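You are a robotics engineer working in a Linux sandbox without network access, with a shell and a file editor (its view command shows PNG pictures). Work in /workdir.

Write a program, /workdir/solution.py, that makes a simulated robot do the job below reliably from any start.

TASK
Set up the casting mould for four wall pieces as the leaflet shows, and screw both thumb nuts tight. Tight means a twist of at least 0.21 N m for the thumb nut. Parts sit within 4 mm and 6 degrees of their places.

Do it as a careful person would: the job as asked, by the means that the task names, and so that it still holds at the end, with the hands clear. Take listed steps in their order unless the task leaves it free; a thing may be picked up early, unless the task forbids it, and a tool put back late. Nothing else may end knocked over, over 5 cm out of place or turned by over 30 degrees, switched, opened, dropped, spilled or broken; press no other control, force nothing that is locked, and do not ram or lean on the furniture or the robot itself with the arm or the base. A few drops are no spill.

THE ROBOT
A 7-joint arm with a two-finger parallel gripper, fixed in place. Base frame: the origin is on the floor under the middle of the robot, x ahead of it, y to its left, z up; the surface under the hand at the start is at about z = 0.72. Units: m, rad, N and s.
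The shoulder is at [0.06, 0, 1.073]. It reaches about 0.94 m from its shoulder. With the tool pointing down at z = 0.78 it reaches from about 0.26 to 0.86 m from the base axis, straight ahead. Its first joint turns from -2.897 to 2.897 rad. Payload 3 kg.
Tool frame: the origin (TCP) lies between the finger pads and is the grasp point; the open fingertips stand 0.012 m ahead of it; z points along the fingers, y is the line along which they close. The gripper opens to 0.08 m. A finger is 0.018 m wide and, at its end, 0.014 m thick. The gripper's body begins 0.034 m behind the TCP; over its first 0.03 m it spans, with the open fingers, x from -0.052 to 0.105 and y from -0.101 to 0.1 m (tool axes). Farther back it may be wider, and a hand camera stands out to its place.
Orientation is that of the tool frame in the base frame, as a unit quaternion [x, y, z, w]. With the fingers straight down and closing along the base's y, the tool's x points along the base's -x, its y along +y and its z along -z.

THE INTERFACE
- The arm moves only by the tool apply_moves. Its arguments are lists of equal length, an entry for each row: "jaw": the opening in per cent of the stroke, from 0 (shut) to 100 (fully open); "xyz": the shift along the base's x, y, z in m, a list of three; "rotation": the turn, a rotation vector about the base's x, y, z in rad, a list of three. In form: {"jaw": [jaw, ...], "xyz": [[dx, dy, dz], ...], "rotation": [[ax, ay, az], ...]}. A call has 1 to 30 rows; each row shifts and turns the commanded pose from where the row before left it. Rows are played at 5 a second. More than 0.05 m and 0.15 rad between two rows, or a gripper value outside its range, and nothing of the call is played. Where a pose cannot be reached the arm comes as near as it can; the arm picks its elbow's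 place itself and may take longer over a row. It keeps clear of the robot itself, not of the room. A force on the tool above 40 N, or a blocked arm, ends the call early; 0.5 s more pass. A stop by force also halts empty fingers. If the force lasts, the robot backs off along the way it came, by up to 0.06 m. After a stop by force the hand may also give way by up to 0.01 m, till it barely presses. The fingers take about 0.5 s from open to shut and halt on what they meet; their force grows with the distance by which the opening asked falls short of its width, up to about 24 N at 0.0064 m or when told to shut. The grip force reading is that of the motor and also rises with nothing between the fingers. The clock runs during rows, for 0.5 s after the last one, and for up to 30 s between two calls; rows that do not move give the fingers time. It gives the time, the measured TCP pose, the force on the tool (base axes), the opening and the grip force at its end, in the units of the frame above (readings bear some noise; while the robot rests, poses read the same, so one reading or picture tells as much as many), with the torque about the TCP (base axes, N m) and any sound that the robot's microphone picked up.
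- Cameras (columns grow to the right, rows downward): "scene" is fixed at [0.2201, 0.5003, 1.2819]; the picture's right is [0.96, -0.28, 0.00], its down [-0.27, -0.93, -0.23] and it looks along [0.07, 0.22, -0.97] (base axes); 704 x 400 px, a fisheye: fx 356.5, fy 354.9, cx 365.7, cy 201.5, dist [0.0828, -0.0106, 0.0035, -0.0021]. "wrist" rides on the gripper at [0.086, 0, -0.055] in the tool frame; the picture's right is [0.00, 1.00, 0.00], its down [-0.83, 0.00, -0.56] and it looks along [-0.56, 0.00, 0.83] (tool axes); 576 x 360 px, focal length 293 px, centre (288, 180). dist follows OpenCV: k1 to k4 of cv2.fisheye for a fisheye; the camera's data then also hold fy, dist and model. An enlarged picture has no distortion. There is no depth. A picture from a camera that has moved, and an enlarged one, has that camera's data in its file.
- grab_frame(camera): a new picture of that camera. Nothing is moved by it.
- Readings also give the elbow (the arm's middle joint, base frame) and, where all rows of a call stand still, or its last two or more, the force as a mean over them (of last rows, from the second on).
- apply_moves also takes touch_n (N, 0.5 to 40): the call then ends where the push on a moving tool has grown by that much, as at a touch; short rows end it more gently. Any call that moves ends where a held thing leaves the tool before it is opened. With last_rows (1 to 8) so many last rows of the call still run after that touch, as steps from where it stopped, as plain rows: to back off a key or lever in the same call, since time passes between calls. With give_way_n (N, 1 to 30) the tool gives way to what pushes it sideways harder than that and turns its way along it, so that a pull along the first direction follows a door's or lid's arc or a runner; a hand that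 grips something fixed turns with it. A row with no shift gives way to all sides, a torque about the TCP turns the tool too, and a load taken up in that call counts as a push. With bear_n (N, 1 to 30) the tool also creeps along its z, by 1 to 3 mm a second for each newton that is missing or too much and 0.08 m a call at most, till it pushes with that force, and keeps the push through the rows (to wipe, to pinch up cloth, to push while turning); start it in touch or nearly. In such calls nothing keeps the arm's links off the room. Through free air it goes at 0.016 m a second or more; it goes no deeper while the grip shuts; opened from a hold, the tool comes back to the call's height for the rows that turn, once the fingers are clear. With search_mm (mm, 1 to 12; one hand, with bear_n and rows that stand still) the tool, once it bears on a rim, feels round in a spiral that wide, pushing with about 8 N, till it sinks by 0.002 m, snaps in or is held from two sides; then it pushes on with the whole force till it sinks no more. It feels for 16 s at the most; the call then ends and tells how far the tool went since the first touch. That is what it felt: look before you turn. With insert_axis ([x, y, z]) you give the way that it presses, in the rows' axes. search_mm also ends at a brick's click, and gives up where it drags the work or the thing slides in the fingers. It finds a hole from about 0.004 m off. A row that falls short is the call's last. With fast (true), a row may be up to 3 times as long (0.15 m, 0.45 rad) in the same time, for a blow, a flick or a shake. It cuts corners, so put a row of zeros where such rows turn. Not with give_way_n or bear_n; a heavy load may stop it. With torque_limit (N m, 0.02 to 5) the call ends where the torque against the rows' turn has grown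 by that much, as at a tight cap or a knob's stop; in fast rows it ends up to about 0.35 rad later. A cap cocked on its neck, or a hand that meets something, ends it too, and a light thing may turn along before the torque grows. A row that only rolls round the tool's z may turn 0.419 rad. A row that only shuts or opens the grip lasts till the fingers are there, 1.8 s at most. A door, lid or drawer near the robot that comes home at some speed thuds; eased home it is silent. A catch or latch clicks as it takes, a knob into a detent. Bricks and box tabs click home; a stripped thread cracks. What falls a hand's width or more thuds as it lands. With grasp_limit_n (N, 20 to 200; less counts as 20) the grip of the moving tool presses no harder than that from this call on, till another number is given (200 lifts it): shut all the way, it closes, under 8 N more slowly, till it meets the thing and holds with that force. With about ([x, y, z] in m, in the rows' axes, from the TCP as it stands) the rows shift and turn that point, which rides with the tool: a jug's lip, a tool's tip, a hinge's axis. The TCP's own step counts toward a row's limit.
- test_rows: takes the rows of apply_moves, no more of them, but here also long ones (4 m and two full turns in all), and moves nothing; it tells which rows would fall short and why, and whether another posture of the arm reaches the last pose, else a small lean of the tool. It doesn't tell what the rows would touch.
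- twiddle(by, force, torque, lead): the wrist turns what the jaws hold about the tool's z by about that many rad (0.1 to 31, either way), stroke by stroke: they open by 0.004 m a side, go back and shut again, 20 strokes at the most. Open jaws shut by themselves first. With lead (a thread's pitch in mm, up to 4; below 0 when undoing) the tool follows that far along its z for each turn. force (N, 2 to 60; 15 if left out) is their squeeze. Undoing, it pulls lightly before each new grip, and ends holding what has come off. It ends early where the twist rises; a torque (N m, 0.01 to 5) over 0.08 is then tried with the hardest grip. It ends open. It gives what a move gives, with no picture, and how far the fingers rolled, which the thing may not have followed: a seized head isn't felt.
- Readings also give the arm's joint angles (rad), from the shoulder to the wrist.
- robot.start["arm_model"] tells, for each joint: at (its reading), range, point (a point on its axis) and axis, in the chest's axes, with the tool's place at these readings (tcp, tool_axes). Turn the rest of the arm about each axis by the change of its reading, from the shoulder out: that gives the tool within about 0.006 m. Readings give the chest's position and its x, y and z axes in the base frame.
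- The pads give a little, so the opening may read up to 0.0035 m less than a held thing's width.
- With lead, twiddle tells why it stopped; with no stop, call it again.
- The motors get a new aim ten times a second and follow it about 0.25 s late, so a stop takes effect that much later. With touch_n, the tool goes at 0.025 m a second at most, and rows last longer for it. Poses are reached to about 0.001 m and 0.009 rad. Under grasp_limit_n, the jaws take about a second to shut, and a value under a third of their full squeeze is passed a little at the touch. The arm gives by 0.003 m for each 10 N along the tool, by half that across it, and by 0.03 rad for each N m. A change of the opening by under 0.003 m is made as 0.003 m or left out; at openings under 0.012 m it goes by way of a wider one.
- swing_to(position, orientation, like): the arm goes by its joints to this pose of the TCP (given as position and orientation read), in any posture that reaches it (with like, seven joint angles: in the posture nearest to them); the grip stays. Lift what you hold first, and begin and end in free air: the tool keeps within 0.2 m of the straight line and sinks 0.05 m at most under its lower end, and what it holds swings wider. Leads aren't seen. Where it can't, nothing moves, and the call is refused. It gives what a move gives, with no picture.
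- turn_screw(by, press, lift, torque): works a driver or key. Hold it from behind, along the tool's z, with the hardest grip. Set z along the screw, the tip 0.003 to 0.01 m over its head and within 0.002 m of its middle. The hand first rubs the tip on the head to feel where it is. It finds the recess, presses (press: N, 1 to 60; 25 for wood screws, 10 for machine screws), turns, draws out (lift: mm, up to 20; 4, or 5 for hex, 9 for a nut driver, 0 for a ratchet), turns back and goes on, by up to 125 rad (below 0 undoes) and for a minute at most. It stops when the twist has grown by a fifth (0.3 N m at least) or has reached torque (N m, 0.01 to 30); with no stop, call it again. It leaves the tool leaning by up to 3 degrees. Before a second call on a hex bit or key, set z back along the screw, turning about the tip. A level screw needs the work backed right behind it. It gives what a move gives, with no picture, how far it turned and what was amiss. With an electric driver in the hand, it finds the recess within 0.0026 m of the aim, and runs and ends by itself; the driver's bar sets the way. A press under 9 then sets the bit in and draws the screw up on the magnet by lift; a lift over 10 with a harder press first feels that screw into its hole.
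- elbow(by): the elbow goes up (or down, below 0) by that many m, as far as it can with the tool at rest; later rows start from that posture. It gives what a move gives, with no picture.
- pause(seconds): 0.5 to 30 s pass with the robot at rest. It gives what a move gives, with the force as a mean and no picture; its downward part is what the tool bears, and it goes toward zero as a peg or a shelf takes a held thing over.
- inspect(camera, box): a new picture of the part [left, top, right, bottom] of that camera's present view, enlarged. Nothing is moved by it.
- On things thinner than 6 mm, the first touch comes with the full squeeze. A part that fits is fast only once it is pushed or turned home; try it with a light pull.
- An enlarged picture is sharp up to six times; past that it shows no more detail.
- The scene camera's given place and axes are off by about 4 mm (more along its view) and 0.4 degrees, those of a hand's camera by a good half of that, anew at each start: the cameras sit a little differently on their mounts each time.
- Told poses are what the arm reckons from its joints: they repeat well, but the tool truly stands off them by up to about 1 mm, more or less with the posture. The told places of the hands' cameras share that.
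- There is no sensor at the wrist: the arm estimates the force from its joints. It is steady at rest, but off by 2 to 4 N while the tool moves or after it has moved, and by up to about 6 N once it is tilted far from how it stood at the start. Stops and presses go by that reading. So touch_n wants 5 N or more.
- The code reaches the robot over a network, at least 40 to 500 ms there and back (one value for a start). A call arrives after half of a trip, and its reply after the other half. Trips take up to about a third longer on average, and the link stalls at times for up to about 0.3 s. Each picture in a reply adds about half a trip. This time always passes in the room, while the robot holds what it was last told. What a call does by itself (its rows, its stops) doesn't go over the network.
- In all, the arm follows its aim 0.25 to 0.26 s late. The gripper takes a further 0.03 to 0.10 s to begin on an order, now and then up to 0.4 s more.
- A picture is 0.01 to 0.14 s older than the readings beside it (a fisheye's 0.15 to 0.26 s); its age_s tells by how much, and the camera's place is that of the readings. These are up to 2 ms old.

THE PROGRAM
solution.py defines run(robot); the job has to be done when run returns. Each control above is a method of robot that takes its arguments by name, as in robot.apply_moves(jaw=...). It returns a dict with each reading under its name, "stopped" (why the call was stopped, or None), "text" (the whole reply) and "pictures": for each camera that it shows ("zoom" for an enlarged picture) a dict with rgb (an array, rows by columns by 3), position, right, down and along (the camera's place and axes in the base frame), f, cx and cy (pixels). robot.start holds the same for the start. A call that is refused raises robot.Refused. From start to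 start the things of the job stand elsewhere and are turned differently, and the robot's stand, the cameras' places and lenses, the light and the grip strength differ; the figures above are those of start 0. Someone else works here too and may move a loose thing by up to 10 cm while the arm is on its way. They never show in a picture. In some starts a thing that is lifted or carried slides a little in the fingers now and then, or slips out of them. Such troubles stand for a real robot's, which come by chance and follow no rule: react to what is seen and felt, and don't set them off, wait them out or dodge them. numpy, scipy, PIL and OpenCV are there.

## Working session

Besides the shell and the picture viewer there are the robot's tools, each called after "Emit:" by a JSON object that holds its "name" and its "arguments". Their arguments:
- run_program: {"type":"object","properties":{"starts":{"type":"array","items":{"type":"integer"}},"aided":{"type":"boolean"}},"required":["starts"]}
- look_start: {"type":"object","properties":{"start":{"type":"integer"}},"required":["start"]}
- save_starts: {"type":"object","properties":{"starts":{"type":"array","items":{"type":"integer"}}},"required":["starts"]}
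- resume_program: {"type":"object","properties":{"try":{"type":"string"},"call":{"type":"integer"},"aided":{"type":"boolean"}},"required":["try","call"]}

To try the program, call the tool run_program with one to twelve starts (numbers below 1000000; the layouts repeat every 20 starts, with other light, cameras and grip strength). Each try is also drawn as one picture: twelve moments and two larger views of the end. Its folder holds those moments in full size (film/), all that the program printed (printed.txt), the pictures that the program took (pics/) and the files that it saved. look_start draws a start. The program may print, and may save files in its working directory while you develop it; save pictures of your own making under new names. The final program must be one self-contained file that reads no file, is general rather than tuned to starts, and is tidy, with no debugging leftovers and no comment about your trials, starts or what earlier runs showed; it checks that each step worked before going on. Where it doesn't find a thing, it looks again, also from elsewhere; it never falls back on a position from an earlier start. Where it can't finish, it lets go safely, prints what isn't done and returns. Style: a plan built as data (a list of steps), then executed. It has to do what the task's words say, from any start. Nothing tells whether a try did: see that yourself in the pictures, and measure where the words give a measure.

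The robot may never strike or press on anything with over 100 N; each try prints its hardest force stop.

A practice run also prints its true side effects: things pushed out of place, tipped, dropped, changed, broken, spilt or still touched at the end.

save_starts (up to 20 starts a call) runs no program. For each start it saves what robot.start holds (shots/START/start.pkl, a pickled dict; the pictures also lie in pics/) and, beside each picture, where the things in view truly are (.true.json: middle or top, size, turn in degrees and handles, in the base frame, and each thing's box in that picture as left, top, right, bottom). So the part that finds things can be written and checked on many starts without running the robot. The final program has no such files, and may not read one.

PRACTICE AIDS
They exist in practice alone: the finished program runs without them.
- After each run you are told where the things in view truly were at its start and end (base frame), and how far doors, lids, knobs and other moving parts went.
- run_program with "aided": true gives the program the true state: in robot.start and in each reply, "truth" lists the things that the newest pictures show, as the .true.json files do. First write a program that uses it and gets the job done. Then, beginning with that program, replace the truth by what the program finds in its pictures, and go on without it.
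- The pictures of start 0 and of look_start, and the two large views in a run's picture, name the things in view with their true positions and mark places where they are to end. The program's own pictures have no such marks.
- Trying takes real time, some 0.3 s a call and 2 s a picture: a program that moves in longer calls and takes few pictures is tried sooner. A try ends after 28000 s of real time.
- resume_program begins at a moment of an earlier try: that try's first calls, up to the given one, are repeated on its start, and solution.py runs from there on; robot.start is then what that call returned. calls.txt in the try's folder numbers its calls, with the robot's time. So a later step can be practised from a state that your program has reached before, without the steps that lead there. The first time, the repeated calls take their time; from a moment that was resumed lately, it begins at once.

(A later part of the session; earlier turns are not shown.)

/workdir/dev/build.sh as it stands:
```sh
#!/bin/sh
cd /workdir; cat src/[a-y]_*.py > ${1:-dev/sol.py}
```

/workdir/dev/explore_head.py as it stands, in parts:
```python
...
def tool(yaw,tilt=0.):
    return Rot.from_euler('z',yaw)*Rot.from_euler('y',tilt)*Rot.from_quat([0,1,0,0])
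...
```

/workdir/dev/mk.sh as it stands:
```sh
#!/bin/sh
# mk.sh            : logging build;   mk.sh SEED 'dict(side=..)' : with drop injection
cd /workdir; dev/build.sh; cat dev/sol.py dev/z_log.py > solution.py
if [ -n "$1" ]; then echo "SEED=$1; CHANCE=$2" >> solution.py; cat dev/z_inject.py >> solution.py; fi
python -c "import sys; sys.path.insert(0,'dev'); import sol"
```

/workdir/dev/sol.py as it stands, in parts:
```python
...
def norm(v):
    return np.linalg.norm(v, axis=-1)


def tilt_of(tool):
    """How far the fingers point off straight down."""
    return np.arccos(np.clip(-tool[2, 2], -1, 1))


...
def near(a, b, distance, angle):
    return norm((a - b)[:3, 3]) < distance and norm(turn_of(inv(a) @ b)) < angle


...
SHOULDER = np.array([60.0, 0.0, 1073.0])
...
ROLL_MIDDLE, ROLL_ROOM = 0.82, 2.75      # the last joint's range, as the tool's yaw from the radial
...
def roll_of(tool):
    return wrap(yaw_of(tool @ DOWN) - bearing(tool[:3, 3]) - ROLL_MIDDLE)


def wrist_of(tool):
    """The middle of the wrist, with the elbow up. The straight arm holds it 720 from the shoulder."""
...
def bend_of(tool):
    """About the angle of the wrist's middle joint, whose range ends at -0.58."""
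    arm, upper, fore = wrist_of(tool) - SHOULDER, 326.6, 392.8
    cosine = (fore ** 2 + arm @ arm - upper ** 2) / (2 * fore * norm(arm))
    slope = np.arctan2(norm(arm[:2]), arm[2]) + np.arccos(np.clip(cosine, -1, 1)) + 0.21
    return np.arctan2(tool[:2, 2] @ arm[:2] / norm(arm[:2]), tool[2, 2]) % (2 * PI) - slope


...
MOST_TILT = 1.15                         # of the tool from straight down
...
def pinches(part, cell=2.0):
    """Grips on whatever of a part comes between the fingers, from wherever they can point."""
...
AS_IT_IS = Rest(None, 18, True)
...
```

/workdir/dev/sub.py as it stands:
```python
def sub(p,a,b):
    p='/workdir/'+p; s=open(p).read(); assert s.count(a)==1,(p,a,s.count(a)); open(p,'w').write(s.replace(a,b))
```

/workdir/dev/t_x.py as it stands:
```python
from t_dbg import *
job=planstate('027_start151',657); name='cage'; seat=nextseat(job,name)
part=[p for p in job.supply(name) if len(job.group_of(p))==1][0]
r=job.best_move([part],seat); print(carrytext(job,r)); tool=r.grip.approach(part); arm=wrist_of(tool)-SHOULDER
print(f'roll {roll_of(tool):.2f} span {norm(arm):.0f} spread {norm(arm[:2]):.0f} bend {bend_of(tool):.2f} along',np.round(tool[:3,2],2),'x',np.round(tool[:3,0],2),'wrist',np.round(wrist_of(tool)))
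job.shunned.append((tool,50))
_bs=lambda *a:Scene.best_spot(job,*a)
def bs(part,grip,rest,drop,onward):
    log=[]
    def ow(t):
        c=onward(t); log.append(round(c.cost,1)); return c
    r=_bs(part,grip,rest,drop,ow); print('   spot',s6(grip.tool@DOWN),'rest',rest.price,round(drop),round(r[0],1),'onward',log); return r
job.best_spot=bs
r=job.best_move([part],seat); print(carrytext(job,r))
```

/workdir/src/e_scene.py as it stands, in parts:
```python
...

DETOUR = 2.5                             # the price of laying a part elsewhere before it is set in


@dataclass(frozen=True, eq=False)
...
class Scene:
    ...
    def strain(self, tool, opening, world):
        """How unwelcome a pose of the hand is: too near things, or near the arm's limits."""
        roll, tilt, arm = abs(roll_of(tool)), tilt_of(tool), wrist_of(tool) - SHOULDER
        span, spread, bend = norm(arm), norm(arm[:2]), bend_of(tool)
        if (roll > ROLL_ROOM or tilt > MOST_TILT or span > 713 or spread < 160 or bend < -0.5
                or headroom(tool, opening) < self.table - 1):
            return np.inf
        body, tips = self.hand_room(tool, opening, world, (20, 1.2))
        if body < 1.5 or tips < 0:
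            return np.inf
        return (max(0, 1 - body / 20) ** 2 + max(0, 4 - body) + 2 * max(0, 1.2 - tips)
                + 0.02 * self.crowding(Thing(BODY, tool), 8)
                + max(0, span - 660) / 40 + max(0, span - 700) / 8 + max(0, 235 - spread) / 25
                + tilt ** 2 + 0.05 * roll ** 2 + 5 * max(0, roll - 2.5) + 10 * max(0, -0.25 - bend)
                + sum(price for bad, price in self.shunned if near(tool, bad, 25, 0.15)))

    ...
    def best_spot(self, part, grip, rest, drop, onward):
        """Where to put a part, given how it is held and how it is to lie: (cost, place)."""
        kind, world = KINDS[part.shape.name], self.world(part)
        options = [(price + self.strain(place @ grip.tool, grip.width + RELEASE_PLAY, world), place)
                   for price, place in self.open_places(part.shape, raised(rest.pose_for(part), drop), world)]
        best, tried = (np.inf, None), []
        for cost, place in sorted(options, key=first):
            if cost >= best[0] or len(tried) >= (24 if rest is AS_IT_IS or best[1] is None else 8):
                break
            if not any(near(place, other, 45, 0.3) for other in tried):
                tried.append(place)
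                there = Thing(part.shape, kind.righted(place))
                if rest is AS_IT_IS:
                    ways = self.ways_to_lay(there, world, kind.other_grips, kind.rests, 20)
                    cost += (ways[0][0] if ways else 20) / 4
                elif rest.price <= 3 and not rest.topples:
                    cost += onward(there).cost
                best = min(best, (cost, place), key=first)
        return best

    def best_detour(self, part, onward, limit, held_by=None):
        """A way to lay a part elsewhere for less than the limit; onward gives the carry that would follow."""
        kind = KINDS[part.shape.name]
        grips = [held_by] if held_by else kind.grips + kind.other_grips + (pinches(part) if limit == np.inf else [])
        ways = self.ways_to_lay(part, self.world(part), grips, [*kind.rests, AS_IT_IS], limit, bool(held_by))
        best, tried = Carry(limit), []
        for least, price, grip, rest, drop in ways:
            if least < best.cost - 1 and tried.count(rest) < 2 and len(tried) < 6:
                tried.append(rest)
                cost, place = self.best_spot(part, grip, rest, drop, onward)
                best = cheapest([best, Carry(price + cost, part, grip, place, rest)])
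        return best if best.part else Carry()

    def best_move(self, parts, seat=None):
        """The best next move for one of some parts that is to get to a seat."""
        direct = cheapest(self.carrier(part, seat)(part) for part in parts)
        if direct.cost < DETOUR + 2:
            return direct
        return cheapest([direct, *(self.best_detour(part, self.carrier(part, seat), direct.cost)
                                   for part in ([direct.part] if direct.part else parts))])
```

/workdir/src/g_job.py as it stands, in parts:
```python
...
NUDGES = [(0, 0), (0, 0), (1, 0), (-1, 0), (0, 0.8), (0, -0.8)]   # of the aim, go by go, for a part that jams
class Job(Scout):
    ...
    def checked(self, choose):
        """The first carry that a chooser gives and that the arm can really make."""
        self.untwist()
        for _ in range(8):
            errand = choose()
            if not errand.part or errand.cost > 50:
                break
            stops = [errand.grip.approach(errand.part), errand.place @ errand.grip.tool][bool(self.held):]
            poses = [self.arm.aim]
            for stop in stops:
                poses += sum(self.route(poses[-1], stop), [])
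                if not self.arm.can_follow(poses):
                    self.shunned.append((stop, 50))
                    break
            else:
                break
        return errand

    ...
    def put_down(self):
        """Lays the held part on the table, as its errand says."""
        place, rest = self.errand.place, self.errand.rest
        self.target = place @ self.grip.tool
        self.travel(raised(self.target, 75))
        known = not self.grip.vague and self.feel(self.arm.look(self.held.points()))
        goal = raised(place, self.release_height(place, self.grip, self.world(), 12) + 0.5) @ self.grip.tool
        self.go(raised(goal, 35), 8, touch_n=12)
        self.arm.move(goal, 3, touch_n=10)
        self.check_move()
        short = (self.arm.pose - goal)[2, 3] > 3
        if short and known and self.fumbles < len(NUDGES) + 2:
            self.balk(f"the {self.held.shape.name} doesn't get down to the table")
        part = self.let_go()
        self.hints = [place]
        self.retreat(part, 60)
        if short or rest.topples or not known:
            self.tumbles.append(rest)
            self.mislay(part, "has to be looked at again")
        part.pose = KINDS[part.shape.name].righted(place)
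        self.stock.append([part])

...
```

```bash
cd /workdir; cp -r src src_027; cat > dev/e.py <<'E'
from sub import sub
sub('src/e_scene.py','''DETOUR = 2.5                             # the price of laying a part elsewhere before it is set in
''','''DETOUR = 2.5                             # the price of laying a part elsewhere before it is set in
BARRED = 50                              # the price of a pose that the arm has been found not to reach
''')
sub('src/e_scene.py','''        roll, tilt, arm = abs(roll_of(tool)), tilt_of(tool), wrist_of(tool) - SHOULDER
        span, spread, bend = norm(arm), norm(arm[:2]), bend_of(tool)
        if (roll > ROLL_ROOM or tilt > MOST_TILT or span > 713 or spread < 160 or bend < -0.5
''','''        roll, tilt, arm = roll_of(tool), tilt_of(tool), wrist_of(tool) - SHOULDER
        span, spread, bend = norm(arm), norm(arm[:2]), bend_of(tool)
        if (abs(roll) > ROLL_ROOM or tilt > MOST_TILT or span > 713 or spread < 160 or bend < -0.5
''')
sub('src/e_scene.py','''            return np.inf
        return (max(0, 1 - body / 20) ** 2''','''            return np.inf
        lean = (arm[0] * tool[1, 2] - arm[1] * tool[0, 2]) / spread        # to the side: it adds to the last joint's turn
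        return (max(0, 1 - body / 20) ** 2''')
sub('src/e_scene.py','''                + tilt ** 2 + 0.05 * roll ** 2 + 5 * max(0, roll - 2.5) + 10 * max(0, -0.25 - bend)
''','''                + 0.05 * roll ** 2 + 5 * max(0, abs(roll) - 2.5) + 6 * max(0, abs(roll + 1.5 * lean) - 2.9)
                + tilt ** 2 + 10 * max(0, -0.25 - bend)
''')
sub('src/e_scene.py','''(24 if rest is AS_IT_IS or best[1] is None else 8):
                break
            if not any(near(place, other, 45, 0.3) for other in tried):
                tried.append(place)
''','''(24 if rest is AS_IT_IS or best[0] > BARRED else 8):
                break
            if not any(near(place, other, reach, 0.3) for other, reach in tried):
''')
sub('src/e_scene.py','''                best = min(best, (cost, place), key=first)
        return best
''','''                tried.append((place, 45 if cost < BARRED else 120))
                best = min(best, (cost, place), key=first)
        return best
''')
sub('src/e_scene.py','''(pinches(part) if limit == np.inf else [])''','''(pinches(part) if limit > BARRED else [])''')
sub('src/e_scene.py','''for part in ([direct.part] if direct.part else parts))])''','''for part in ([direct.part] if direct.cost < BARRED else parts))])''')
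sub('src/g_job.py','''errand.cost > 50:''','''errand.cost > BARRED:''')
sub('src/g_job.py','''self.shunned.append((stop, 50))''','''self.shunned.append((stop, BARRED))''')
sub('src/g_job.py','''        short = (self.arm.pose - goal)[2, 3] > 3
        if short and known and self.fumbles < len(NUDGES) + 2:''','''        short = (self.arm.pose - goal)[2, 3]
        if short > 8 and known and self.fumbles < len(NUDGES) + 2:''')
sub('src/g_job.py','''        if short or rest.topples or not known:''','''        if short > 3 or rest.topples or not known:''')
E
python dev/e.py; dev/build.sh; cd dev; time python t_x.py; cat t_plan.py t_synth.py | head -80
```

```text
cage 9.6 grip -31 0 2 / -53 0 172 w 12 o 24 tilt 0.97
roll -2.26 span 452 spread 424 bend 0.55 along [ 0.8  -0.21 -0.56] x [-0.55  0.15 -0.83] wrist [ 72. 424. 919.]
   spot -30 0 -10 / -0 -90 -0 rest 1 0 7.3 onward [inf, inf, np.float64(59.6), inf, inf, inf, inf, inf, inf, np.float64(6.7)]
   spot -27 0 -10 / -0 -90 -0 rest 1 0 7.3 onward [inf, inf, np.float64(59.6), inf, inf, inf, inf, inf, inf, np.float64(6.7)]
cage 11.3 grip -30 0 -10 / -0 -90 -0 w 12 o 24 tilt 0.00 DETOUR 75 -146 21 / 111 30 -110
from state import *
import time
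S=pickle.load(open('states.pkl','rb'))
def land(job,e):
    job.remove(e.part); e.part.pose=KINDS[e.part.shape.name].righted(e.place); job.stock.append([e.part])
for n in map(int,sys.argv[1:]):
    job=jobat(S[n]); t0=time.time(); out=[]; costs=[]
    for step in PLAN:
        if step.action=='make_room':
            for part in job.supply(step.part):
                f=job.future(step.part); c=f.best_move([part]).cost; e=job.best_detour(part,f.carrier(part),c)
                if e.part: out.append(f'room {c:.1f}: '+carrytext(job,e)); land(job,e)
        elif step.seat is not None:
            for k in range(3):
                e=job.next_carry(step.part,job.base@step.seat)
                if e.cost>4.5 or e.rest: out.append(step.words[:22]+': '+carrytext(job,e))
                if not e.rest: break
                land(job,e)
            costs.append(e.cost)
            if not e.part: break
            job.remove(e.part); e.part.pose=e.place; job.mould.append(e.part)
    print(n,f'{time.time()-t0:.0f}s',' '.join(f'{c:.1f}' for c in costs),*out,sep='\n    ' if 0 else ' | ',flush=True)
from state import *
import time
S=pickle.load(open('states.pkl','rb'))
BOX=dict(plate=(-340,-180,-190,-40,35),side=(-330,-245,10,90,26),cage=(230,325,-105,140,30),bar=(-240,325,-215,125,45),nut=(-70,460,-235,170,180))
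RMAX=dict(plate=700,side=850,cage=810,bar=700,nut=895)
def synth(seed):
    r=np.random.default_rng(seed); job=jobat(S[seed%20]); job.stock=[]
    for name in ('side','plate','cage','bar','nut','nut'):
        for _ in range(3000):
            a,b,c,d,y=BOX[name]; at=job.base@pose(r.uniform(a,b),r.uniform(c,d),-20,rz=np.radians(r.uniform(-y,y))); g=kit(name,at)
            if 325<norm(at[:2,3])<RMAX[name] and min(t.distance(job.world(),99) for t in g)>(15 if name!='bar' else 10) and (not job.scenery or carry(job.scenery[0].back,g[0].probes)[:,1].max()<-10 or np.abs(carry(job.scenery[0].back,g[0].probes)[:,0]).min()>220): break
        job.stock.append(g)
    for t in job.world(): job.clutter=job.clutter[t.distances(job.clutter)>48]
    job.area=np.concatenate([t.points()[:,:2] for t in job.world() if t not in job.scenery])
    return job
def land(job,e):
    job.remove(e.part); e.part.pose=KINDS[e.part.shape.name].righted(e.place); job.stock.append([e.part])
def play(job,stop=None):
    out=[]; worst=0
    for step in PLAN:
        if step.words==stop: return step
        if step.action=='make_room':
            for part in job.supply(step.part):
                f=job.future(step.part); later=f.best_move([part]); e=job.best_detour(part,f.carrier(part),later.cost+1.5*bool(later.rest))
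                if e.part:
                    if e.cost>9: out.append(f'room {later.cost:.1f}: '+carrytext(job,e))
                    land(job,e)
        elif step.seat is not None:
            for k in range(4):
                e=job.next_carry(step.part,job.base@step.seat)
                if e.cost>9: out.append(step.words[:26]+': '+carrytext(job,e))
                if not e.rest: break
                land(job,e)
            if not e.part or e.rest: out.append('FAIL'); break
            job.remove(e.part); e.part.pose=e.place; job.mould.append(e.part)
    return out
if __name__=='__main__':
    for seed in range(int(sys.argv[1]),int(sys.argv[2])):
        t0=time.time(); out=play(synth(seed)); print(seed,f'{time.time()-t0:.0f}s',*out,sep=' | ',flush=True)
real	0m15.909s
user	0m15.983s
sys	0m0.080s
```

```bash
cd /workdir/dev; (timeout 560 python t_synth.py 0 25 > /tmp/s_a.txt 2>&1 &  timeout 560 python t_synth.py 25 50 > /tmp/s_b.txt 2>&1; wait); cat /tmp/s_a.txt /tmp/s_b.txt | cut -c1-200
```

```text
0 | 12s
1 | 127s
2 | 20s
3 | 26s
4 | 18s
5 | 14s
6 | 9s
7 | 10s
8 | 28s
9 | 20s
10 | 22s
11 | 21s
12 | 12s
13 | 8s
14 | 8s
15 | 14s
16 | 15s
17 | 16s
18 | 13s
19 | 13s
20 | 20s
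21 | 16s
22 | 16s
23 | 13s
24 | 14s
25 | 12s
26 | 9s
27 | 9s
28 | 13s
29 | 12s
30 | 13s
31 | 21s
32 | 17s
33 | 10s
34 | 18s
35 | 13s
36 | 18s
37 | 22s
38 | 13s
39 | 12s
40 | 14s
41 | 16s
42 | 13s
43 | 13s
44 | 14s
45 | 26s
46 | 8s
47 | 8s
48 | 24s
49 | 14s
```

```bash
cd /workdir; cat dev/z_inject.py; dev/mk.sh 6 'dict(side=0.15,plate=0.08,cage=0.3,bar=0.25,nut=0.2)'; tail -c 1500 solution.py | head -5
```

```text
# ======== development: let parts fall on purpose
_rng=[None]; _fuse=[None]; _left=[4]
_seize=Job.seize
def _sz(s,errand):
    _seize(s,errand)
    if _rng[0] is None: _rng[0]=np.random.default_rng(int(abs(s.base[0,3])*1e3)+SEED)
    r=_rng[0]; _fuse[0]=None
    if _left[0] and r.random()<CHANCE[errand.part.shape.name]:
        _fuse[0]=r.uniform(12,150) if r.random()<0.75 else r.uniform(150,450)
Job.seize=_sz
_follow=Arm.follow
def _fl(s,poses,**o):
    job=_job[0]
    if job.held and _fuse[0] is not None and not o:
        way=np.r_[0,np.cumsum([norm((b-a)[:3,3]) for a,b in zip(poses,poses[1:])])]
        if way[-1]>_fuse[0]:
            k=int(np.searchsorted(way,_fuse[0])); _fuse[0]=None; _left[0]-=1
            rows=s.rows(poses[:k+1]+[poses[k]]); rows['jaw'][-1]=min(100,(job.grip.width+5)/0.8)
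            s.note(s.robot.apply_moves(**rows)); s.aim=s.pose; _w('INJECT',job.held.shape.name,'tool over table',round(s.pose[2,3]-job.table))
            s.opening=job.grip.width+5; _follow(s,line(s.aim,way_up(s.aim,12),6)); s.grip(0)
            return 'the held thing left the tool'
        _fuse[0]-=way[-1]
    return _follow(s,poses,**o)
Arm.follow=_fl
    except Exception: _w('CRASH',traceback.format_exc()); raise
    finally: pickle.dump(_dumps,open('fits.pkl','wb')); pickle.dump(_hunts,open('hunts.pkl','wb')); _w('real',time.time()-t,'cpu',time.process_time())
_trace(Job,'start_thread',lambda s,a,r:f'{r}')
SEED=6; CHANCE=dict(side=0.15,plate=0.08,cage=0.3,bar=0.25,nut=0.2)
```

Emit:
{"name": "run_program", "arguments": {"starts": [156,157,158,159,160,161,162,163]}}

```text
start 156: the program ran to its end; ended at 950 s after 397 calls; force stops 0; side effects: none; picture: runs/028_start156/film.png
truly, at the start (base frame, m): mould side middle [0.15, 0.745, 0.756], turned -40.0 degrees; mould side middle [0.181, 0.782, 0.756], turned 140.0 degrees; mould plate middle [-0.014, 0.609, 0.75], turned -37.0 degrees; mould plate middle [0.021, 0.583, 0.75], turned -37.0 degrees; mould plate middle [0.056, 0.556, 0.75], turned -37.0 degrees; mould plate middle [0.091, 0.53, 0.75], turned -37.0 degrees; mould plate middle [0.127, 0.504, 0.75], turned -37.0 degrees; wire cage middle [0.572, 0.419, 0.758], turned -48.0 degrees; wire cage middle [0.604, 0.383, 0.758], turned -48.0 degrees; wire cage middle [0.636, 0.347, 0.758], turned -48.0 degrees; wire cage middle [0.668, 0.311, 0.758], turned -48.0 degrees; clamp bar middle [0.303, 0.365, 0.726], turned -53.0 degrees; thumb nut middle [0.449, 0.129, 0.728], turned 75.0 degrees; thumb nut middle [0.5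, 0.525, 0.728], turned -45.0 degrees; orange wall segment middle [0.588, 0.052, 0.766], turned -49.0 degrees; blue wall segment middle [0.653, 0.115, 0.766], turned -41.0 degrees
truly, at the end (base frame, m): mould side middle [0.318, 0.515, 0.759], turned -45.0 degrees; mould side middle [0.362, 0.559, 0.759], turned 135.0 degrees; mould plate middle [0.391, 0.487, 0.765], turned 135.0 degrees; mould plate middle [0.289, 0.588, 0.765], turned -45.0 degrees; mould plate middle [0.365, 0.512, 0.765], turned -45.0 degrees; mould plate middle [0.314, 0.563, 0.765], turned -45.0 degrees; mould plate middle [0.34, 0.537, 0.765], turned -45.0 degrees; wire cage middle [0.378, 0.5, 0.774], turned -45.0 degrees; wire cage middle [0.353, 0.525, 0.774], turned 135.0 degrees; wire cage middle [0.327, 0.55, 0.774], turned -45.0 degrees; wire cage middle [0.302, 0.575, 0.774], turned -45.0 degrees; clamp bar middle [0.34, 0.538, 0.81], turned -45.0 degrees; thumb nut middle [0.413, 0.464, 0.824], turned 118.0 degrees; thumb nut middle [0.266, 0.611, 0.824], turned -151.0 degrees; leaflet middle [0.569, 0.672, 0.853], turned -46.0 degrees; plate holder middle [0.056, 0.556, 0.727], turned -37.0 degrees
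[282] hang cage 3 in its notches: the cage doesn't go in
[397] The mould is set up and both thumb nuts are tight.

start 157: the program ran to its end; ended at 512 s after 246 calls; force stops 0; side effects: none; picture: runs/028_start157/film.png
truly, at the start (base frame, m): mould side middle [0.63, -0.152, 0.756], turned -126.0 degrees; mould side middle [0.669, -0.18, 0.756], turned 54.0 degrees; mould plate middle [0.6, 0.009, 0.75], turned -126.0 degrees; mould plate middle [0.574, -0.026, 0.75], turned -126.0 degrees; mould plate middle [0.548, -0.062, 0.75], turned -126.0 degrees; mould plate middle [0.522, -0.097, 0.75], turned -126.0 degrees; mould plate middle [0.496, -0.133, 0.75], turned -126.0 degrees; wire cage middle [0.251, -0.529, 0.758], turned -124.0 degrees; wire cage middle [0.224, -0.569, 0.758], turned -124.0 degrees; wire cage middle [0.197, -0.608, 0.758], turned -124.0 degrees; wire cage middle [0.17, -0.648, 0.758], turned -124.0 degrees; clamp bar middle [0.252, -0.208, 0.726], turned 40.0 degrees; thumb nut middle [0.158, -0.491, 0.728], turned -9.0 degrees; thumb nut middle [0.08, -0.541, 0.728], turned 40.0 degrees; cage holder middle [0.211, -0.589, 0.746], turned -124.0 degrees; orange wall segment middle [-0.09, -0.588, 0.766], turned -139.0 degrees
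truly, at the end (base frame, m): mould side middle [0.374, -0.317, 0.759], turned -135.0 degrees; mould side middle [0.418, -0.361, 0.759], turned 45.0 degrees; mould plate middle [0.6, 0.009, 0.75], turned -126.0 degrees; mould plate middle [0.176, -0.377, 0.745], turned -45.0 degrees; mould plate middle [0.371, -0.365, 0.765], turned -135.0 degrees; mould plate middle [0.422, -0.314, 0.765], turned -135.0 degrees; mould plate middle [0.396, -0.339, 0.765], turned -135.0 degrees; wire cage middle [0.251, -0.529, 0.758], turned -124.0 degrees; wire cage middle [0.224, -0.569, 0.758], turned -124.0 degrees; wire cage middle [0.197, -0.608, 0.758], turned -124.0 degrees; wire cage middle [0.17, -0.648, 0.758], turned -124.0 degrees; clamp bar middle [0.252, -0.208, 0.726], turned 40.0 degrees; thumb nut middle [0.158, -0.491, 0.728], turned -9.0 degrees; thumb nut middle [0.08, -0.541, 0.728], turned 40.0 degrees; cage holder middle [0.211, -0.589, 0.746], turned -124.0 degrees; orange wall segment middle [-0.09, -0.588, 0.766], turned -139.0 degrees
[163] set plate 4 into its grooves: the plate has slipped out
[245] Stopped, as jaw must be a list of 1 to 30 entries. Not done: set plate 4 into its grooves; set plate 5 into its grooves; hang cage 1 in its notches; hang cage 2 in its notches; hang cage 3 in its notches; hang cage 4 in its notches; lay the clamp bar on the studs; screw the left thumb nut tight; screw the right thumb nut tight; take the hand away.

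start 158: the program ran to its end; ended at 1679 s after 746 calls; force stops 0; side effects: none; picture: runs/028_start158/film.png
truly, at the start (base frame, m): mould side middle [0.197, 0.605, 0.756], turned -38.0 degrees; mould side middle [0.227, 0.643, 0.756], turned 142.0 degrees; mould plate middle [-0.034, 0.57, 0.75], turned -39.0 degrees; mould plate middle [0.0, 0.542, 0.75], turned -39.0 degrees; mould plate middle [0.034, 0.514, 0.75], turned -39.0 degrees; mould plate middle [0.068, 0.486, 0.75], turned -39.0 degrees; mould plate middle [0.102, 0.458, 0.75], turned -39.0 degrees; wire cage middle [0.519, 0.291, 0.758], turned -42.0 degrees; wire cage middle [0.555, 0.259, 0.758], turned -42.0 degrees; wire cage middle [0.59, 0.227, 0.758], turned -42.0 degrees; wire cage middle [0.626, 0.195, 0.758], turned -42.0 degrees; clamp bar middle [0.248, 0.321, 0.726], turned -52.0 degrees; thumb nut middle [0.431, 0.25, 0.728], turned -140.0 degrees; thumb nut middle [0.713, 0.153, 0.728], turned 162.0 degrees; leaflet middle [0.546, 0.596, 0.853], turned -46.0 degrees; cage holder middle [0.573, 0.243, 0.746], turned -42.0 degrees
truly, at the end (base frame, m): mould side middle [0.353, 0.409, 0.759], turned -45.0 degrees; mould side middle [0.397, 0.453, 0.759], turned 135.0 degrees; mould plate middle [0.426, 0.381, 0.765], turned 135.0 degrees; mould plate middle [0.324, 0.482, 0.765], turned 135.0 degrees; mould plate middle [0.401, 0.406, 0.765], turned -45.0 degrees; mould plate middle [0.35, 0.457, 0.765], turned -45.0 degrees; mould plate middle [0.375, 0.432, 0.765], turned -45.0 degrees; wire cage middle [0.414, 0.394, 0.774], turned -45.0 degrees; wire cage middle [0.389, 0.419, 0.774], turned -45.0 degrees; wire cage middle [0.363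, 0.445, 0.774], turned -45.0 degrees; wire cage middle [0.337, 0.469, 0.774], turned 135.0 degrees; clamp bar middle [0.375, 0.431, 0.81], turned 135.0 degrees; thumb nut middle [0.448, 0.358, 0.824], turned -142.0 degrees; thumb nut middle [0.301, 0.505, 0.824], turned -33.0 degrees; leaflet middle [0.546, 0.596, 0.853], turned -46.0 degrees; cage holder middle [0.573, 0.243, 0.746], turned -42.0 degrees
[180] set plate 5 into its grooves: the plate has slipped out
[223] hang cage 1 in its notches: the cage has slipped out
[257] hang cage 1 in its notches: the cage has moved
[282] hang cage 1 in its notches: the cage has moved
[384] lay the clamp bar on the studs: the bar doesn't go in
[411] screw the left thumb nut tight: the nut has slipped out
[448] screw the left thumb nut tight: the nut has slipped out
[490] screw the left thumb nut tight: the nut has to be looked at again
[516] screw the left thumb nut tight: the nut has slipped out
[557] screw the left thumb nut tight: the nut has to be looked at again
[586] screw the left thumb nut tight: the nut has to be looked at again
[610] screw the left thumb nut tight: the nut has slipped out
[664] screw the right thumb nut tight: the nut has to be looked at again
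[696] screw the right thumb nut tight: the nut has to be looked at again
[746] The mould is set up and both thumb nuts are tight.

start 159: the program ran to its end; ended at 1180 s after 557 calls; force stops 0; side effects: none; picture: runs/028_start159/film.png
truly, at the start (base frame, m): mould side middle [0.191, 0.652, 0.756], turned -33.0 degrees; mould side middle [0.218, 0.692, 0.756], turned 147.0 degrees; mould plate middle [-0.004, 0.526, 0.75], turned -15.0 degrees; mould plate middle [0.039, 0.515, 0.75], turned -15.0 degrees; mould plate middle [0.081, 0.504, 0.75], turned -15.0 degrees; mould plate middle [0.124, 0.493, 0.75], turned -15.0 degrees; mould plate middle [0.166, 0.481, 0.75], turned -15.0 degrees; wire cage middle [0.546, 0.338, 0.758], turned -35.0 degrees; wire cage middle [0.586, 0.31, 0.758], turned -35.0 degrees; wire cage middle [0.625, 0.283, 0.758], turned -35.0 degrees; wire cage middle [0.664, 0.255, 0.758], turned -35.0 degrees; clamp bar middle [0.363, 0.163, 0.726], turned -28.0 degrees; thumb nut middle [0.543, 0.167, 0.728], turned -180.0 degrees; thumb nut middle [0.615, 0.073, 0.728], turned -19.0 degrees; plate holder middle [0.081, 0.504, 0.727], turned -15.0 degrees; wash tile middle [-0.106, 0.672, 0.724], turned -42.0 degrees
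truly, at the end (base frame, m): mould side middle [0.353, 0.41, 0.759], turned -45.0 degrees; mould side middle [0.397, 0.454, 0.759], turned 135.0 degrees; mould plate middle [0.426, 0.381, 0.765], turned -45.0 degrees; mould plate middle [0.324, 0.483, 0.765], turned -45.0 degrees; mould plate middle [0.4, 0.407, 0.765], turned -45.0 degrees; mould plate middle [0.349, 0.458, 0.765], turned -45.0 degrees; mould plate middle [0.375, 0.432, 0.765], turned -45.0 degrees; wire cage middle [0.413, 0.394, 0.774], turned -45.0 degrees; wire cage middle [0.387, 0.419, 0.774], turned 135.0 degrees; wire cage middle [0.362, 0.445, 0.774], turned -45.0 degrees; wire cage middle [0.337, 0.471, 0.774], turned -45.0 degrees; clamp bar middle [0.375, 0.431, 0.81], turned -45.0 degrees; thumb nut middle [0.301, 0.505, 0.824], turned -128.0 degrees; thumb nut middle [0.448, 0.358, 0.824], turned 115.0 degrees; leaflet middle [0.559, 0.629, 0.853], turned -56.0 degrees; cage holder middle [0.604, 0.296, 0.746], turned -35.0 degrees
[80] set the near side into its slot: the side has slipped out
[275] hang cage 3 in its notches: the cage has slipped out
[355] lay the clamp bar on the studs: the bar is not where it was
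[419] screw the left thumb nut tight: the nut doesn't catch on its stud
[433] screw the left thumb nut tight: the nut doesn't catch on its stud
[444] screw the left thumb nut tight: the nut is not held straight
[465] screw the left thumb nut tight: the nut has slipped out
[528] screw the right thumb nut tight: the nut doesn't catch on its stud
[557] The mould is set up and both thumb nuts are tight.

start 160: the program ran to its end; ended at 1205 s after 488 calls; force stops 0; side effects: none; picture: runs/028_start160/film.png
truly, at the start (base frame, m): mould side middle [0.256, 0.699, 0.756], turned -37.0 degrees; mould side middle [0.285, 0.738, 0.756], turned 143.0 degrees; mould plate middle [0.063, 0.638, 0.75], turned -40.0 degrees; mould plate middle [0.096, 0.609, 0.75], turned -40.0 degrees; mould plate middle [0.13, 0.581, 0.75], turned -40.0 degrees; mould plate middle [0.164, 0.553, 0.75], turned -40.0 degrees; mould plate middle [0.197, 0.524, 0.75], turned -40.0 degrees; wire cage middle [0.598, 0.309, 0.758], turned -42.0 degrees; wire cage middle [0.633, 0.277, 0.758], turned -42.0 degrees; wire cage middle [0.669, 0.245, 0.758], turned -42.0 degrees; wire cage middle [0.705, 0.212, 0.758], turned -42.0 degrees; clamp bar middle [0.374, 0.259, 0.726], turned -53.0 degrees; thumb nut middle [0.503, 0.281, 0.728], turned 119.0 degrees; thumb nut middle [0.333, 0.398, 0.728], turned 161.0 degrees; cage holder middle [0.651, 0.261, 0.746], turned -42.0 degrees; leaflet middle [0.632, 0.507, 0.853], turned -45.0 degrees
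truly, at the end (base frame, m): mould side middle [0.432, 0.489, 0.759], turned 135.0 degrees; mould side middle [0.388, 0.445, 0.759], turned -45.0 degrees; mould plate middle [0.461, 0.416, 0.765], turned -45.0 degrees; mould plate middle [0.359, 0.518, 0.765], turned -45.0 degrees; mould plate middle [0.435, 0.442, 0.765], turned -45.0 degrees; mould plate middle [0.384, 0.492, 0.765], turned -45.0 degrees; mould plate middle [0.41, 0.467, 0.765], turned -45.0 degrees; wire cage middle [0.449, 0.429, 0.774], turned -45.0 degrees; wire cage middle [0.423, 0.455, 0.774], turned -45.0 degrees; wire cage middle [0.397, 0.48, 0.774], turned 135.0 degrees; wire cage middle [0.372, 0.505, 0.774], turned -45.0 degrees; clamp bar middle [0.41, 0.467, 0.81], turned -45.0 degrees; thumb nut middle [0.337, 0.54, 0.824], turned 166.0 degrees; thumb nut middle [0.484, 0.393, 0.824], turned 166.0 degrees; leaflet middle [0.632, 0.507, 0.853], turned -45.0 degrees; plate holder middle [0.13, 0.581, 0.727], turned -40.0 degrees
[86] set the near side into its slot: the side has slipped out
[283] hang cage 2 in its notches: the cage has slipped out
[412] screw the left thumb nut tight: the nut has slipped out
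[488] The mould is set up and both thumb nuts are tight.

start 161: the program ran to its end; ended at 596 s after 329 calls; force stops 0; side effects: none; picture: runs/028_start161/film.png
truly, at the start (base frame, m): mould side middle [0.281, 0.67, 0.756], turned -35.0 degrees; mould side middle [0.308, 0.71, 0.756], turned 145.0 degrees; mould plate middle [0.155, 0.641, 0.75], turned -41.0 degrees; mould plate middle [0.188, 0.612, 0.75], turned -41.0 degrees; mould plate middle [0.221, 0.583, 0.75], turned -41.0 degrees; mould plate middle [0.254, 0.554, 0.75], turned -41.0 degrees; mould plate middle [0.287, 0.524, 0.75], turned -41.0 degrees; wire cage middle [0.692, 0.439, 0.758], turned -73.0 degrees; wire cage middle [0.706, 0.393, 0.758], turned -73.0 degrees; wire cage middle [0.72, 0.347, 0.758], turned -73.0 degrees; wire cage middle [0.734, 0.301, 0.758], turned -73.0 degrees; clamp bar middle [0.166, 0.486, 0.726], turned -62.0 degrees; thumb nut middle [0.456, 0.272, 0.728], turned 93.0 degrees; thumb nut middle [0.85, 0.27, 0.728], turned -25.0 degrees
truly, at the end (base frame, m): mould side middle [0.459, 0.445, 0.759], turned -45.0 degrees; mould side middle [0.503, 0.489, 0.759], turned 135.0 degrees; mould plate middle [0.532, 0.417, 0.765], turned -45.0 degrees; mould plate middle [0.429, 0.517, 0.765], turned -45.0 degrees; mould plate middle [0.506, 0.442, 0.765], turned -45.0 degrees; mould plate middle [0.455, 0.493, 0.765], turned -45.0 degrees; mould plate middle [0.481, 0.467, 0.765], turned -45.0 degrees; wire cage middle [0.692, 0.439, 0.758], turned -73.0 degrees; wire cage middle [0.706, 0.393, 0.758], turned -73.0 degrees; wire cage middle [0.72, 0.347, 0.758], turned -73.0 degrees; wire cage middle [0.551, 0.604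, 0.75], turned 34.0 degrees; clamp bar middle [0.166, 0.486, 0.726], turned -62.0 degrees; thumb nut middle [0.456, 0.272, 0.728], turned 93.0 degrees; thumb nut middle [0.85, 0.27, 0.728], turned -25.0 degrees
[214] hang cage 1 in its notches: the cage has slipped out
[329] Stopped, as the cage can't be found. Not done: hang cage 1 in its notches; hang cage 2 in its notches; hang cage 3 in its notches; hang cage 4 in its notches; lay the clamp bar on the studs; screw the left thumb nut tight; screw the right thumb nut tight; take the hand away.

start 162: the program ran to its end; ended at 899 s after 389 calls; force stops 0; side effects: none; picture: runs/028_start162/film.png
truly, at the start (base frame, m): mould side middle [0.26, 0.703, 0.756], turned -40.0 degrees; mould side middle [0.291, 0.74, 0.756], turned 140.0 degrees; mould plate middle [0.045, 0.589, 0.75], turned -10.0 degrees; mould plate middle [0.088, 0.581, 0.75], turned -10.0 degrees; mould plate middle [0.131, 0.574, 0.75], turned -10.0 degrees; mould plate middle [0.174, 0.566, 0.75], turned -10.0 degrees; mould plate middle [0.218, 0.558, 0.75], turned -10.0 degrees; wire cage middle [0.517, 0.317, 0.758], turned -30.0 degrees; wire cage middle [0.559, 0.293, 0.758], turned -30.0 degrees; wire cage middle [0.6, 0.269, 0.758], turned -30.0 degrees; wire cage middle [0.642, 0.244, 0.758], turned -30.0 degrees; clamp bar middle [0.271, 0.371, 0.726], turned 137.0 degrees; thumb nut middle [0.412, 0.159, 0.728], turned -71.0 degrees; thumb nut middle [0.678, 0.311, 0.728], turned -137.0 degrees; cage holder middle [0.579, 0.281, 0.746], turned -30.0 degrees; orange wall segment middle [0.659, -0.019, 0.766], turned -49.0 degrees
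truly, at the end (base frame, m): mould side middle [0.432, 0.489, 0.759], turned 135.0 degrees; mould side middle [0.388, 0.445, 0.759], turned -45.0 degrees; mould plate middle [0.359, 0.518, 0.765], turned -45.0 degrees; mould plate middle [0.436, 0.442, 0.765], turned -45.0 degrees; mould plate middle [0.385, 0.493, 0.765], turned -45.0 degrees; mould plate middle [0.41, 0.467, 0.765], turned -45.0 degrees; mould plate middle [0.461, 0.415, 0.765], turned -45.0 degrees; wire cage middle [0.449, 0.429, 0.774], turned -45.0 degrees; wire cage middle [0.424, 0.455, 0.774], turned -45.0 degrees; wire cage middle [0.398, 0.48, 0.774], turned -45.0 degrees; wire cage middle [0.372, 0.506, 0.774], turned -45.0 degrees; clamp bar middle [0.411, 0.467, 0.81], turned 135.0 degrees; thumb nut middle [0.484, 0.393, 0.824], turned 127.0 degrees; thumb nut middle [0.337, 0.54, 0.824], turned -102.0 degrees; leaflet middle [0.619, 0.645, 0.853], turned -50.0 degrees; cage holder middle [0.579, 0.281, 0.746], turned -30.0 degrees
[363] screw the right thumb nut tight: the nut doesn't catch on its stud
[389] The mould is set up and both thumb nuts are tight.

start 163: the program ran to its end; ended at 1251 s after 522 calls; force stops 0; side effects: none; picture: runs/028_start163/film.png
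truly, at the start (base frame, m): mould side middle [0.092, 0.706, 0.756], turned -26.0 degrees; mould side middle [0.113, 0.749, 0.756], turned 154.0 degrees; mould plate middle [-0.039, 0.555, 0.75], turned -14.0 degrees; mould plate middle [0.003, 0.544, 0.75], turned -14.0 degrees; mould plate middle [0.046, 0.534, 0.75], turned -14.0 degrees; mould plate middle [0.089, 0.524, 0.75], turned -14.0 degrees; mould plate middle [0.132, 0.513, 0.75], turned -14.0 degrees; wire cage middle [0.545, 0.411, 0.758], turned -20.0 degrees; wire cage middle [0.59, 0.394, 0.758], turned -20.0 degrees; wire cage middle [0.635, 0.378, 0.758], turned -20.0 degrees; wire cage middle [0.68, 0.361, 0.758], turned -20.0 degrees; clamp bar middle [0.246, 0.349, 0.726], turned 141.0 degrees; thumb nut middle [0.183, 0.296, 0.728], turned -155.0 degrees; thumb nut middle [0.426, 0.38, 0.728], turned -77.0 degrees; plate holder middle [0.046, 0.534, 0.727], turned -14.0 degrees
truly, at the end (base frame, m): mould side middle [0.282, 0.48, 0.759], turned -45.0 degrees; mould side middle [0.326, 0.524, 0.759], turned 135.0 degrees; mould plate middle [0.355, 0.451, 0.765], turned -45.0 degrees; mould plate middle [0.253, 0.554, 0.765], turned -45.0 degrees; mould plate middle [0.279, 0.528, 0.765], turned -45.0 degrees; mould plate middle [0.304, 0.502, 0.765], turned -45.0 degrees; mould plate middle [0.33, 0.477, 0.765], turned -45.0 degrees; wire cage middle [0.266, 0.541, 0.774], turned -45.0 degrees; wire cage middle [0.342, 0.464, 0.774], turned -45.0 degrees; wire cage middle [0.317, 0.49, 0.774], turned -45.0 degrees; wire cage middle [0.291, 0.516, 0.774], turned -45.0 degrees; clamp bar middle [0.304, 0.501, 0.81], turned 135.0 degrees; thumb nut middle [0.378, 0.429, 0.824],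 turned 72.0 degrees; thumb nut middle [0.231, 0.576, 0.824], turned -68.0 degrees; leaflet middle [0.423, 0.708, 0.853], turned -47.0 degrees; plate holder middle [0.046, 0.534, 0.727], turned -14.0 degrees
[73] set the far side into its slot: the side has slipped out
[103] set the far side into its slot: the side doesn't go in
[176] set plate 2 into its grooves: the plate has slipped out
[214] set plate 3 into its grooves: the plate has moved
[248] set plate 4 into its grooves: the plate has slipped out
[296] set plate 5 into its grooves: the plate has moved
[333] hang cage 1 in its notches: the cage has slipped out
[521] The mould is set up and both thumb nuts are tight.
```

```bash
cd /workdir; tail -32 runs/028_start157/log.txt | cut -c1-260; echo ------; grep -n "INJECT\|recognise\|!!" runs/028_start161/log.txt | cut -c1-200
```

```text
[222]     test_rows every row is in reach
[223]     test_rows every row is in reach
[223]   checked plate 7.17 from 210.6 -109.0 8.9 / 46.7 80.9 -46.7 grip -12.1 0.0 -18.0 / 90.0 -0.0 -155.9 w 10 open 22 tilt 0.52 DETOUR 183.9 -129.7 29.5 / 0.0 0.0 180.0 (2.5s)
[224]     apply_moves 19  t469.0 [0.1877, -0.4162, 0.8166] F [0.8, -1.7, 1.3] gap 0.0219 q1 -0.412 
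[225]     apply_moves 7 {'touch_n': 12} t471.3 [0.1875, -0.4165, 0.7903] F [-0.5, -2.0, -0.3] gap 0.0219 q1 -0.457 
[227]   fit pinpoint plate 1 0.89 at 170.6 -411.5 750.4 / -119.4 15.5 119.4 d -0.4 0.2 1.2 / -0.1 0.0 -0.0
[227]   fit pinpoint plate 1 0.89 at 170.6 -411.5 750.4 / -119.5 15.5 119.3 d 0.0 -0.0 -0.0 / -0.0 0.1 -0.0
[228]     apply_moves 2  t474.0 [0.1875, -0.4165, 0.7855] F [-0.3, -2.2, 1.7] gap 0.0219 q1 -0.466 
[229]     apply_moves 2  t475.2 [0.1885, -0.4159, 0.7839] F [0.1, -2.3, 0.9] gap 0.0219 q1 -0.468 
[230]     apply_moves 2  t476.6 [0.1877, -0.4163, 0.785] F [-0.3, -2.2, 0.9] gap 0.0219 q1 -0.471 
[231]     apply_moves 2  t477.8 [0.1878, -0.4164, 0.7851] F [-0.8, -1.8, 1.2] gap 0.0219 q1 -0.464 
[231]   settle -0.2 -0.3 -0.5 / -0.2 0.4 0.2 (0.0s)
[232]     apply_moves 7 {'touch_n': 10} t480.1 [0.1877, -0.4159, 0.762] F [1.1, -3.1, 0.4] gap 0.0219 q1 -0.499 
[233]     apply_moves 3  t481.8 [0.1877, -0.4159, 0.7621] F [1.1, -3.1, 0.5] gap 0.01 q1 -0.499 
[234]     apply_moves 6  t483.9 [0.1876, -0.4157, 0.7867] F [1.3, -2.7, -0.4] gap 0.01 q1 -0.464 
[234] REFUSED apply_moves jaw must be a list of 1 to 30 entries
[235]     apply_moves 7  t486.5 [0.188, -0.4158, 0.8272] F [0.2, -3.9, -0.6] gap 0.01 q1 -0.4 
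[236]     test_rows every row is in reach
[236]   checked plate 4.73 from 210.3 -108.9 33.8 / 46.6 81.1 -46.9 grip -11.7 0.0 -17.7 / 90.6 -0.0 -155.6 w 10 open 16 tilt 0.52 DETOUR 183.9 -129.7 29.5 / 0.0 0.0 180.0 (0.4s)
[237]     apply_moves 30  t494.2 [0.1698, -0.3909, 0.9108] F [1.5, -2.3, 1.2] gap 0.01 q1 -0.965 
[238]     apply_moves 12  t497.4 [0.1669, -0.3867, 0.8279] F [0.6, -1.6, 0.8] gap 0.01 q1 -1.1 
[240]   fit feel plate 1 0.98 at 175.4 -378.1 846.8 / -0.2 0.2 45.0 d -0.2 0.1 1.2 / -0.0 0.2 -0.1
[240]   fit feel plate 1 0.98 at 175.5 -378.0 846.8 / -0.4 0.6 45.0 d -1.6 0.1 0.9 / -0.0 -2.8 -0.1
[240]   fit feel plate 1 0.98 at 175.6 -377.9 846.8 / -0.6 1.0 45.0 d -4.0 0.1 3.1 / -0.0 -5.8 -0.1
[240]   feel plate True grip -11.4 -0.1 -18.9 / 90.8 0.1 -155.3 (0.5s)
[241]     apply_moves 7 {'touch_n': 12} t501.8 [0.1665, -0.386, 0.7873] F [0.9, -2.3, 3.1] gap 0.01 q1 -1.121 
[242]     apply_moves 13 {'touch_n': 10} t505.3 [0.1665, -0.3861, 0.7532] F [0.9, -1.9, 2.6] gap 0.01 q1 -1.14 
[243]     apply_moves 3  t506.9 [0.1665, -0.3861, 0.7531] F [1.6, -1.5, 1.7] gap 0.0159 q1 -1.141 
[244]     apply_moves 8  t509.4 [0.1662, -0.3855, 0.8127] F [1.0, -1.3, 1.5] gap 0.0159 q1 -1.108 
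[245]     apply_moves 8  t511.9 [0.1661, -0.3861, 0.9709] F [1.3, -3.6, 2.1] gap 0.0159 q1 -1.049 
[245] !! Stopped, as jaw must be a list of 1 to 30 entries. Not done: set plate 4 into its grooves; set plate 5 into its grooves; hang cage 1 in its notches; hang cage 2 in its notches; hang cage 3 in its notches; hang cage 4 in its notches; lay the clamp bar 
[245] real 765.8574187755585 cpu 78.650422583
------
286:[212] INJECT cage tool over table 190
289:[214] !! hang cage 1 in its notches: the cage has slipped out
294:[224]   recognise cage reach 150 credit 0.00  (6.6s)
295:[224]   recognise cage reach 280 credit 0.20 675.2 346.4 728.7 / -119.8 93.8 -38.0 (7.9s)
299:[233]   recognise cage reach 150 credit 0.00  (5.2s)
311:[253]   recognise cage reach 600 credit 0.05 932.0 49.4 721.7 / 124.0 51.1 24.5 (15.0s)
315:[262]   recognise cage reach 150 credit 1.28 551.1 603.6 720.4 / 84.1 158.6 1.4 (6.0s)
316:[262]   recognise cage reach 280 credit 0.00  (8.0s)
320:[271]   recognise cage reach 150 credit 0.00  (6.1s)
332:[291]   recognise cage reach 600 credit 0.00  (15.5s)
336:[300]   recognise cage reach 150 credit 0.00  (6.1s)
337:[300]   recognise cage reach 280 credit 0.18 699.9 315.6 719.2 / 98.8 134.4 24.8 (7.2s)
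341:[309]   recognise cage reach 150 credit 0.00  (6.9s)
353:[329]   recognise cage reach 600 credit 0.00  (16.7s)
354:[329] !! Stopped, as the cage can't be found. Not done: hang cage 1 in its notches; hang cage 2 in its notches; hang cage 3 in its notches; hang cage 4 in its notches; lay the clamp bar on the stu
```

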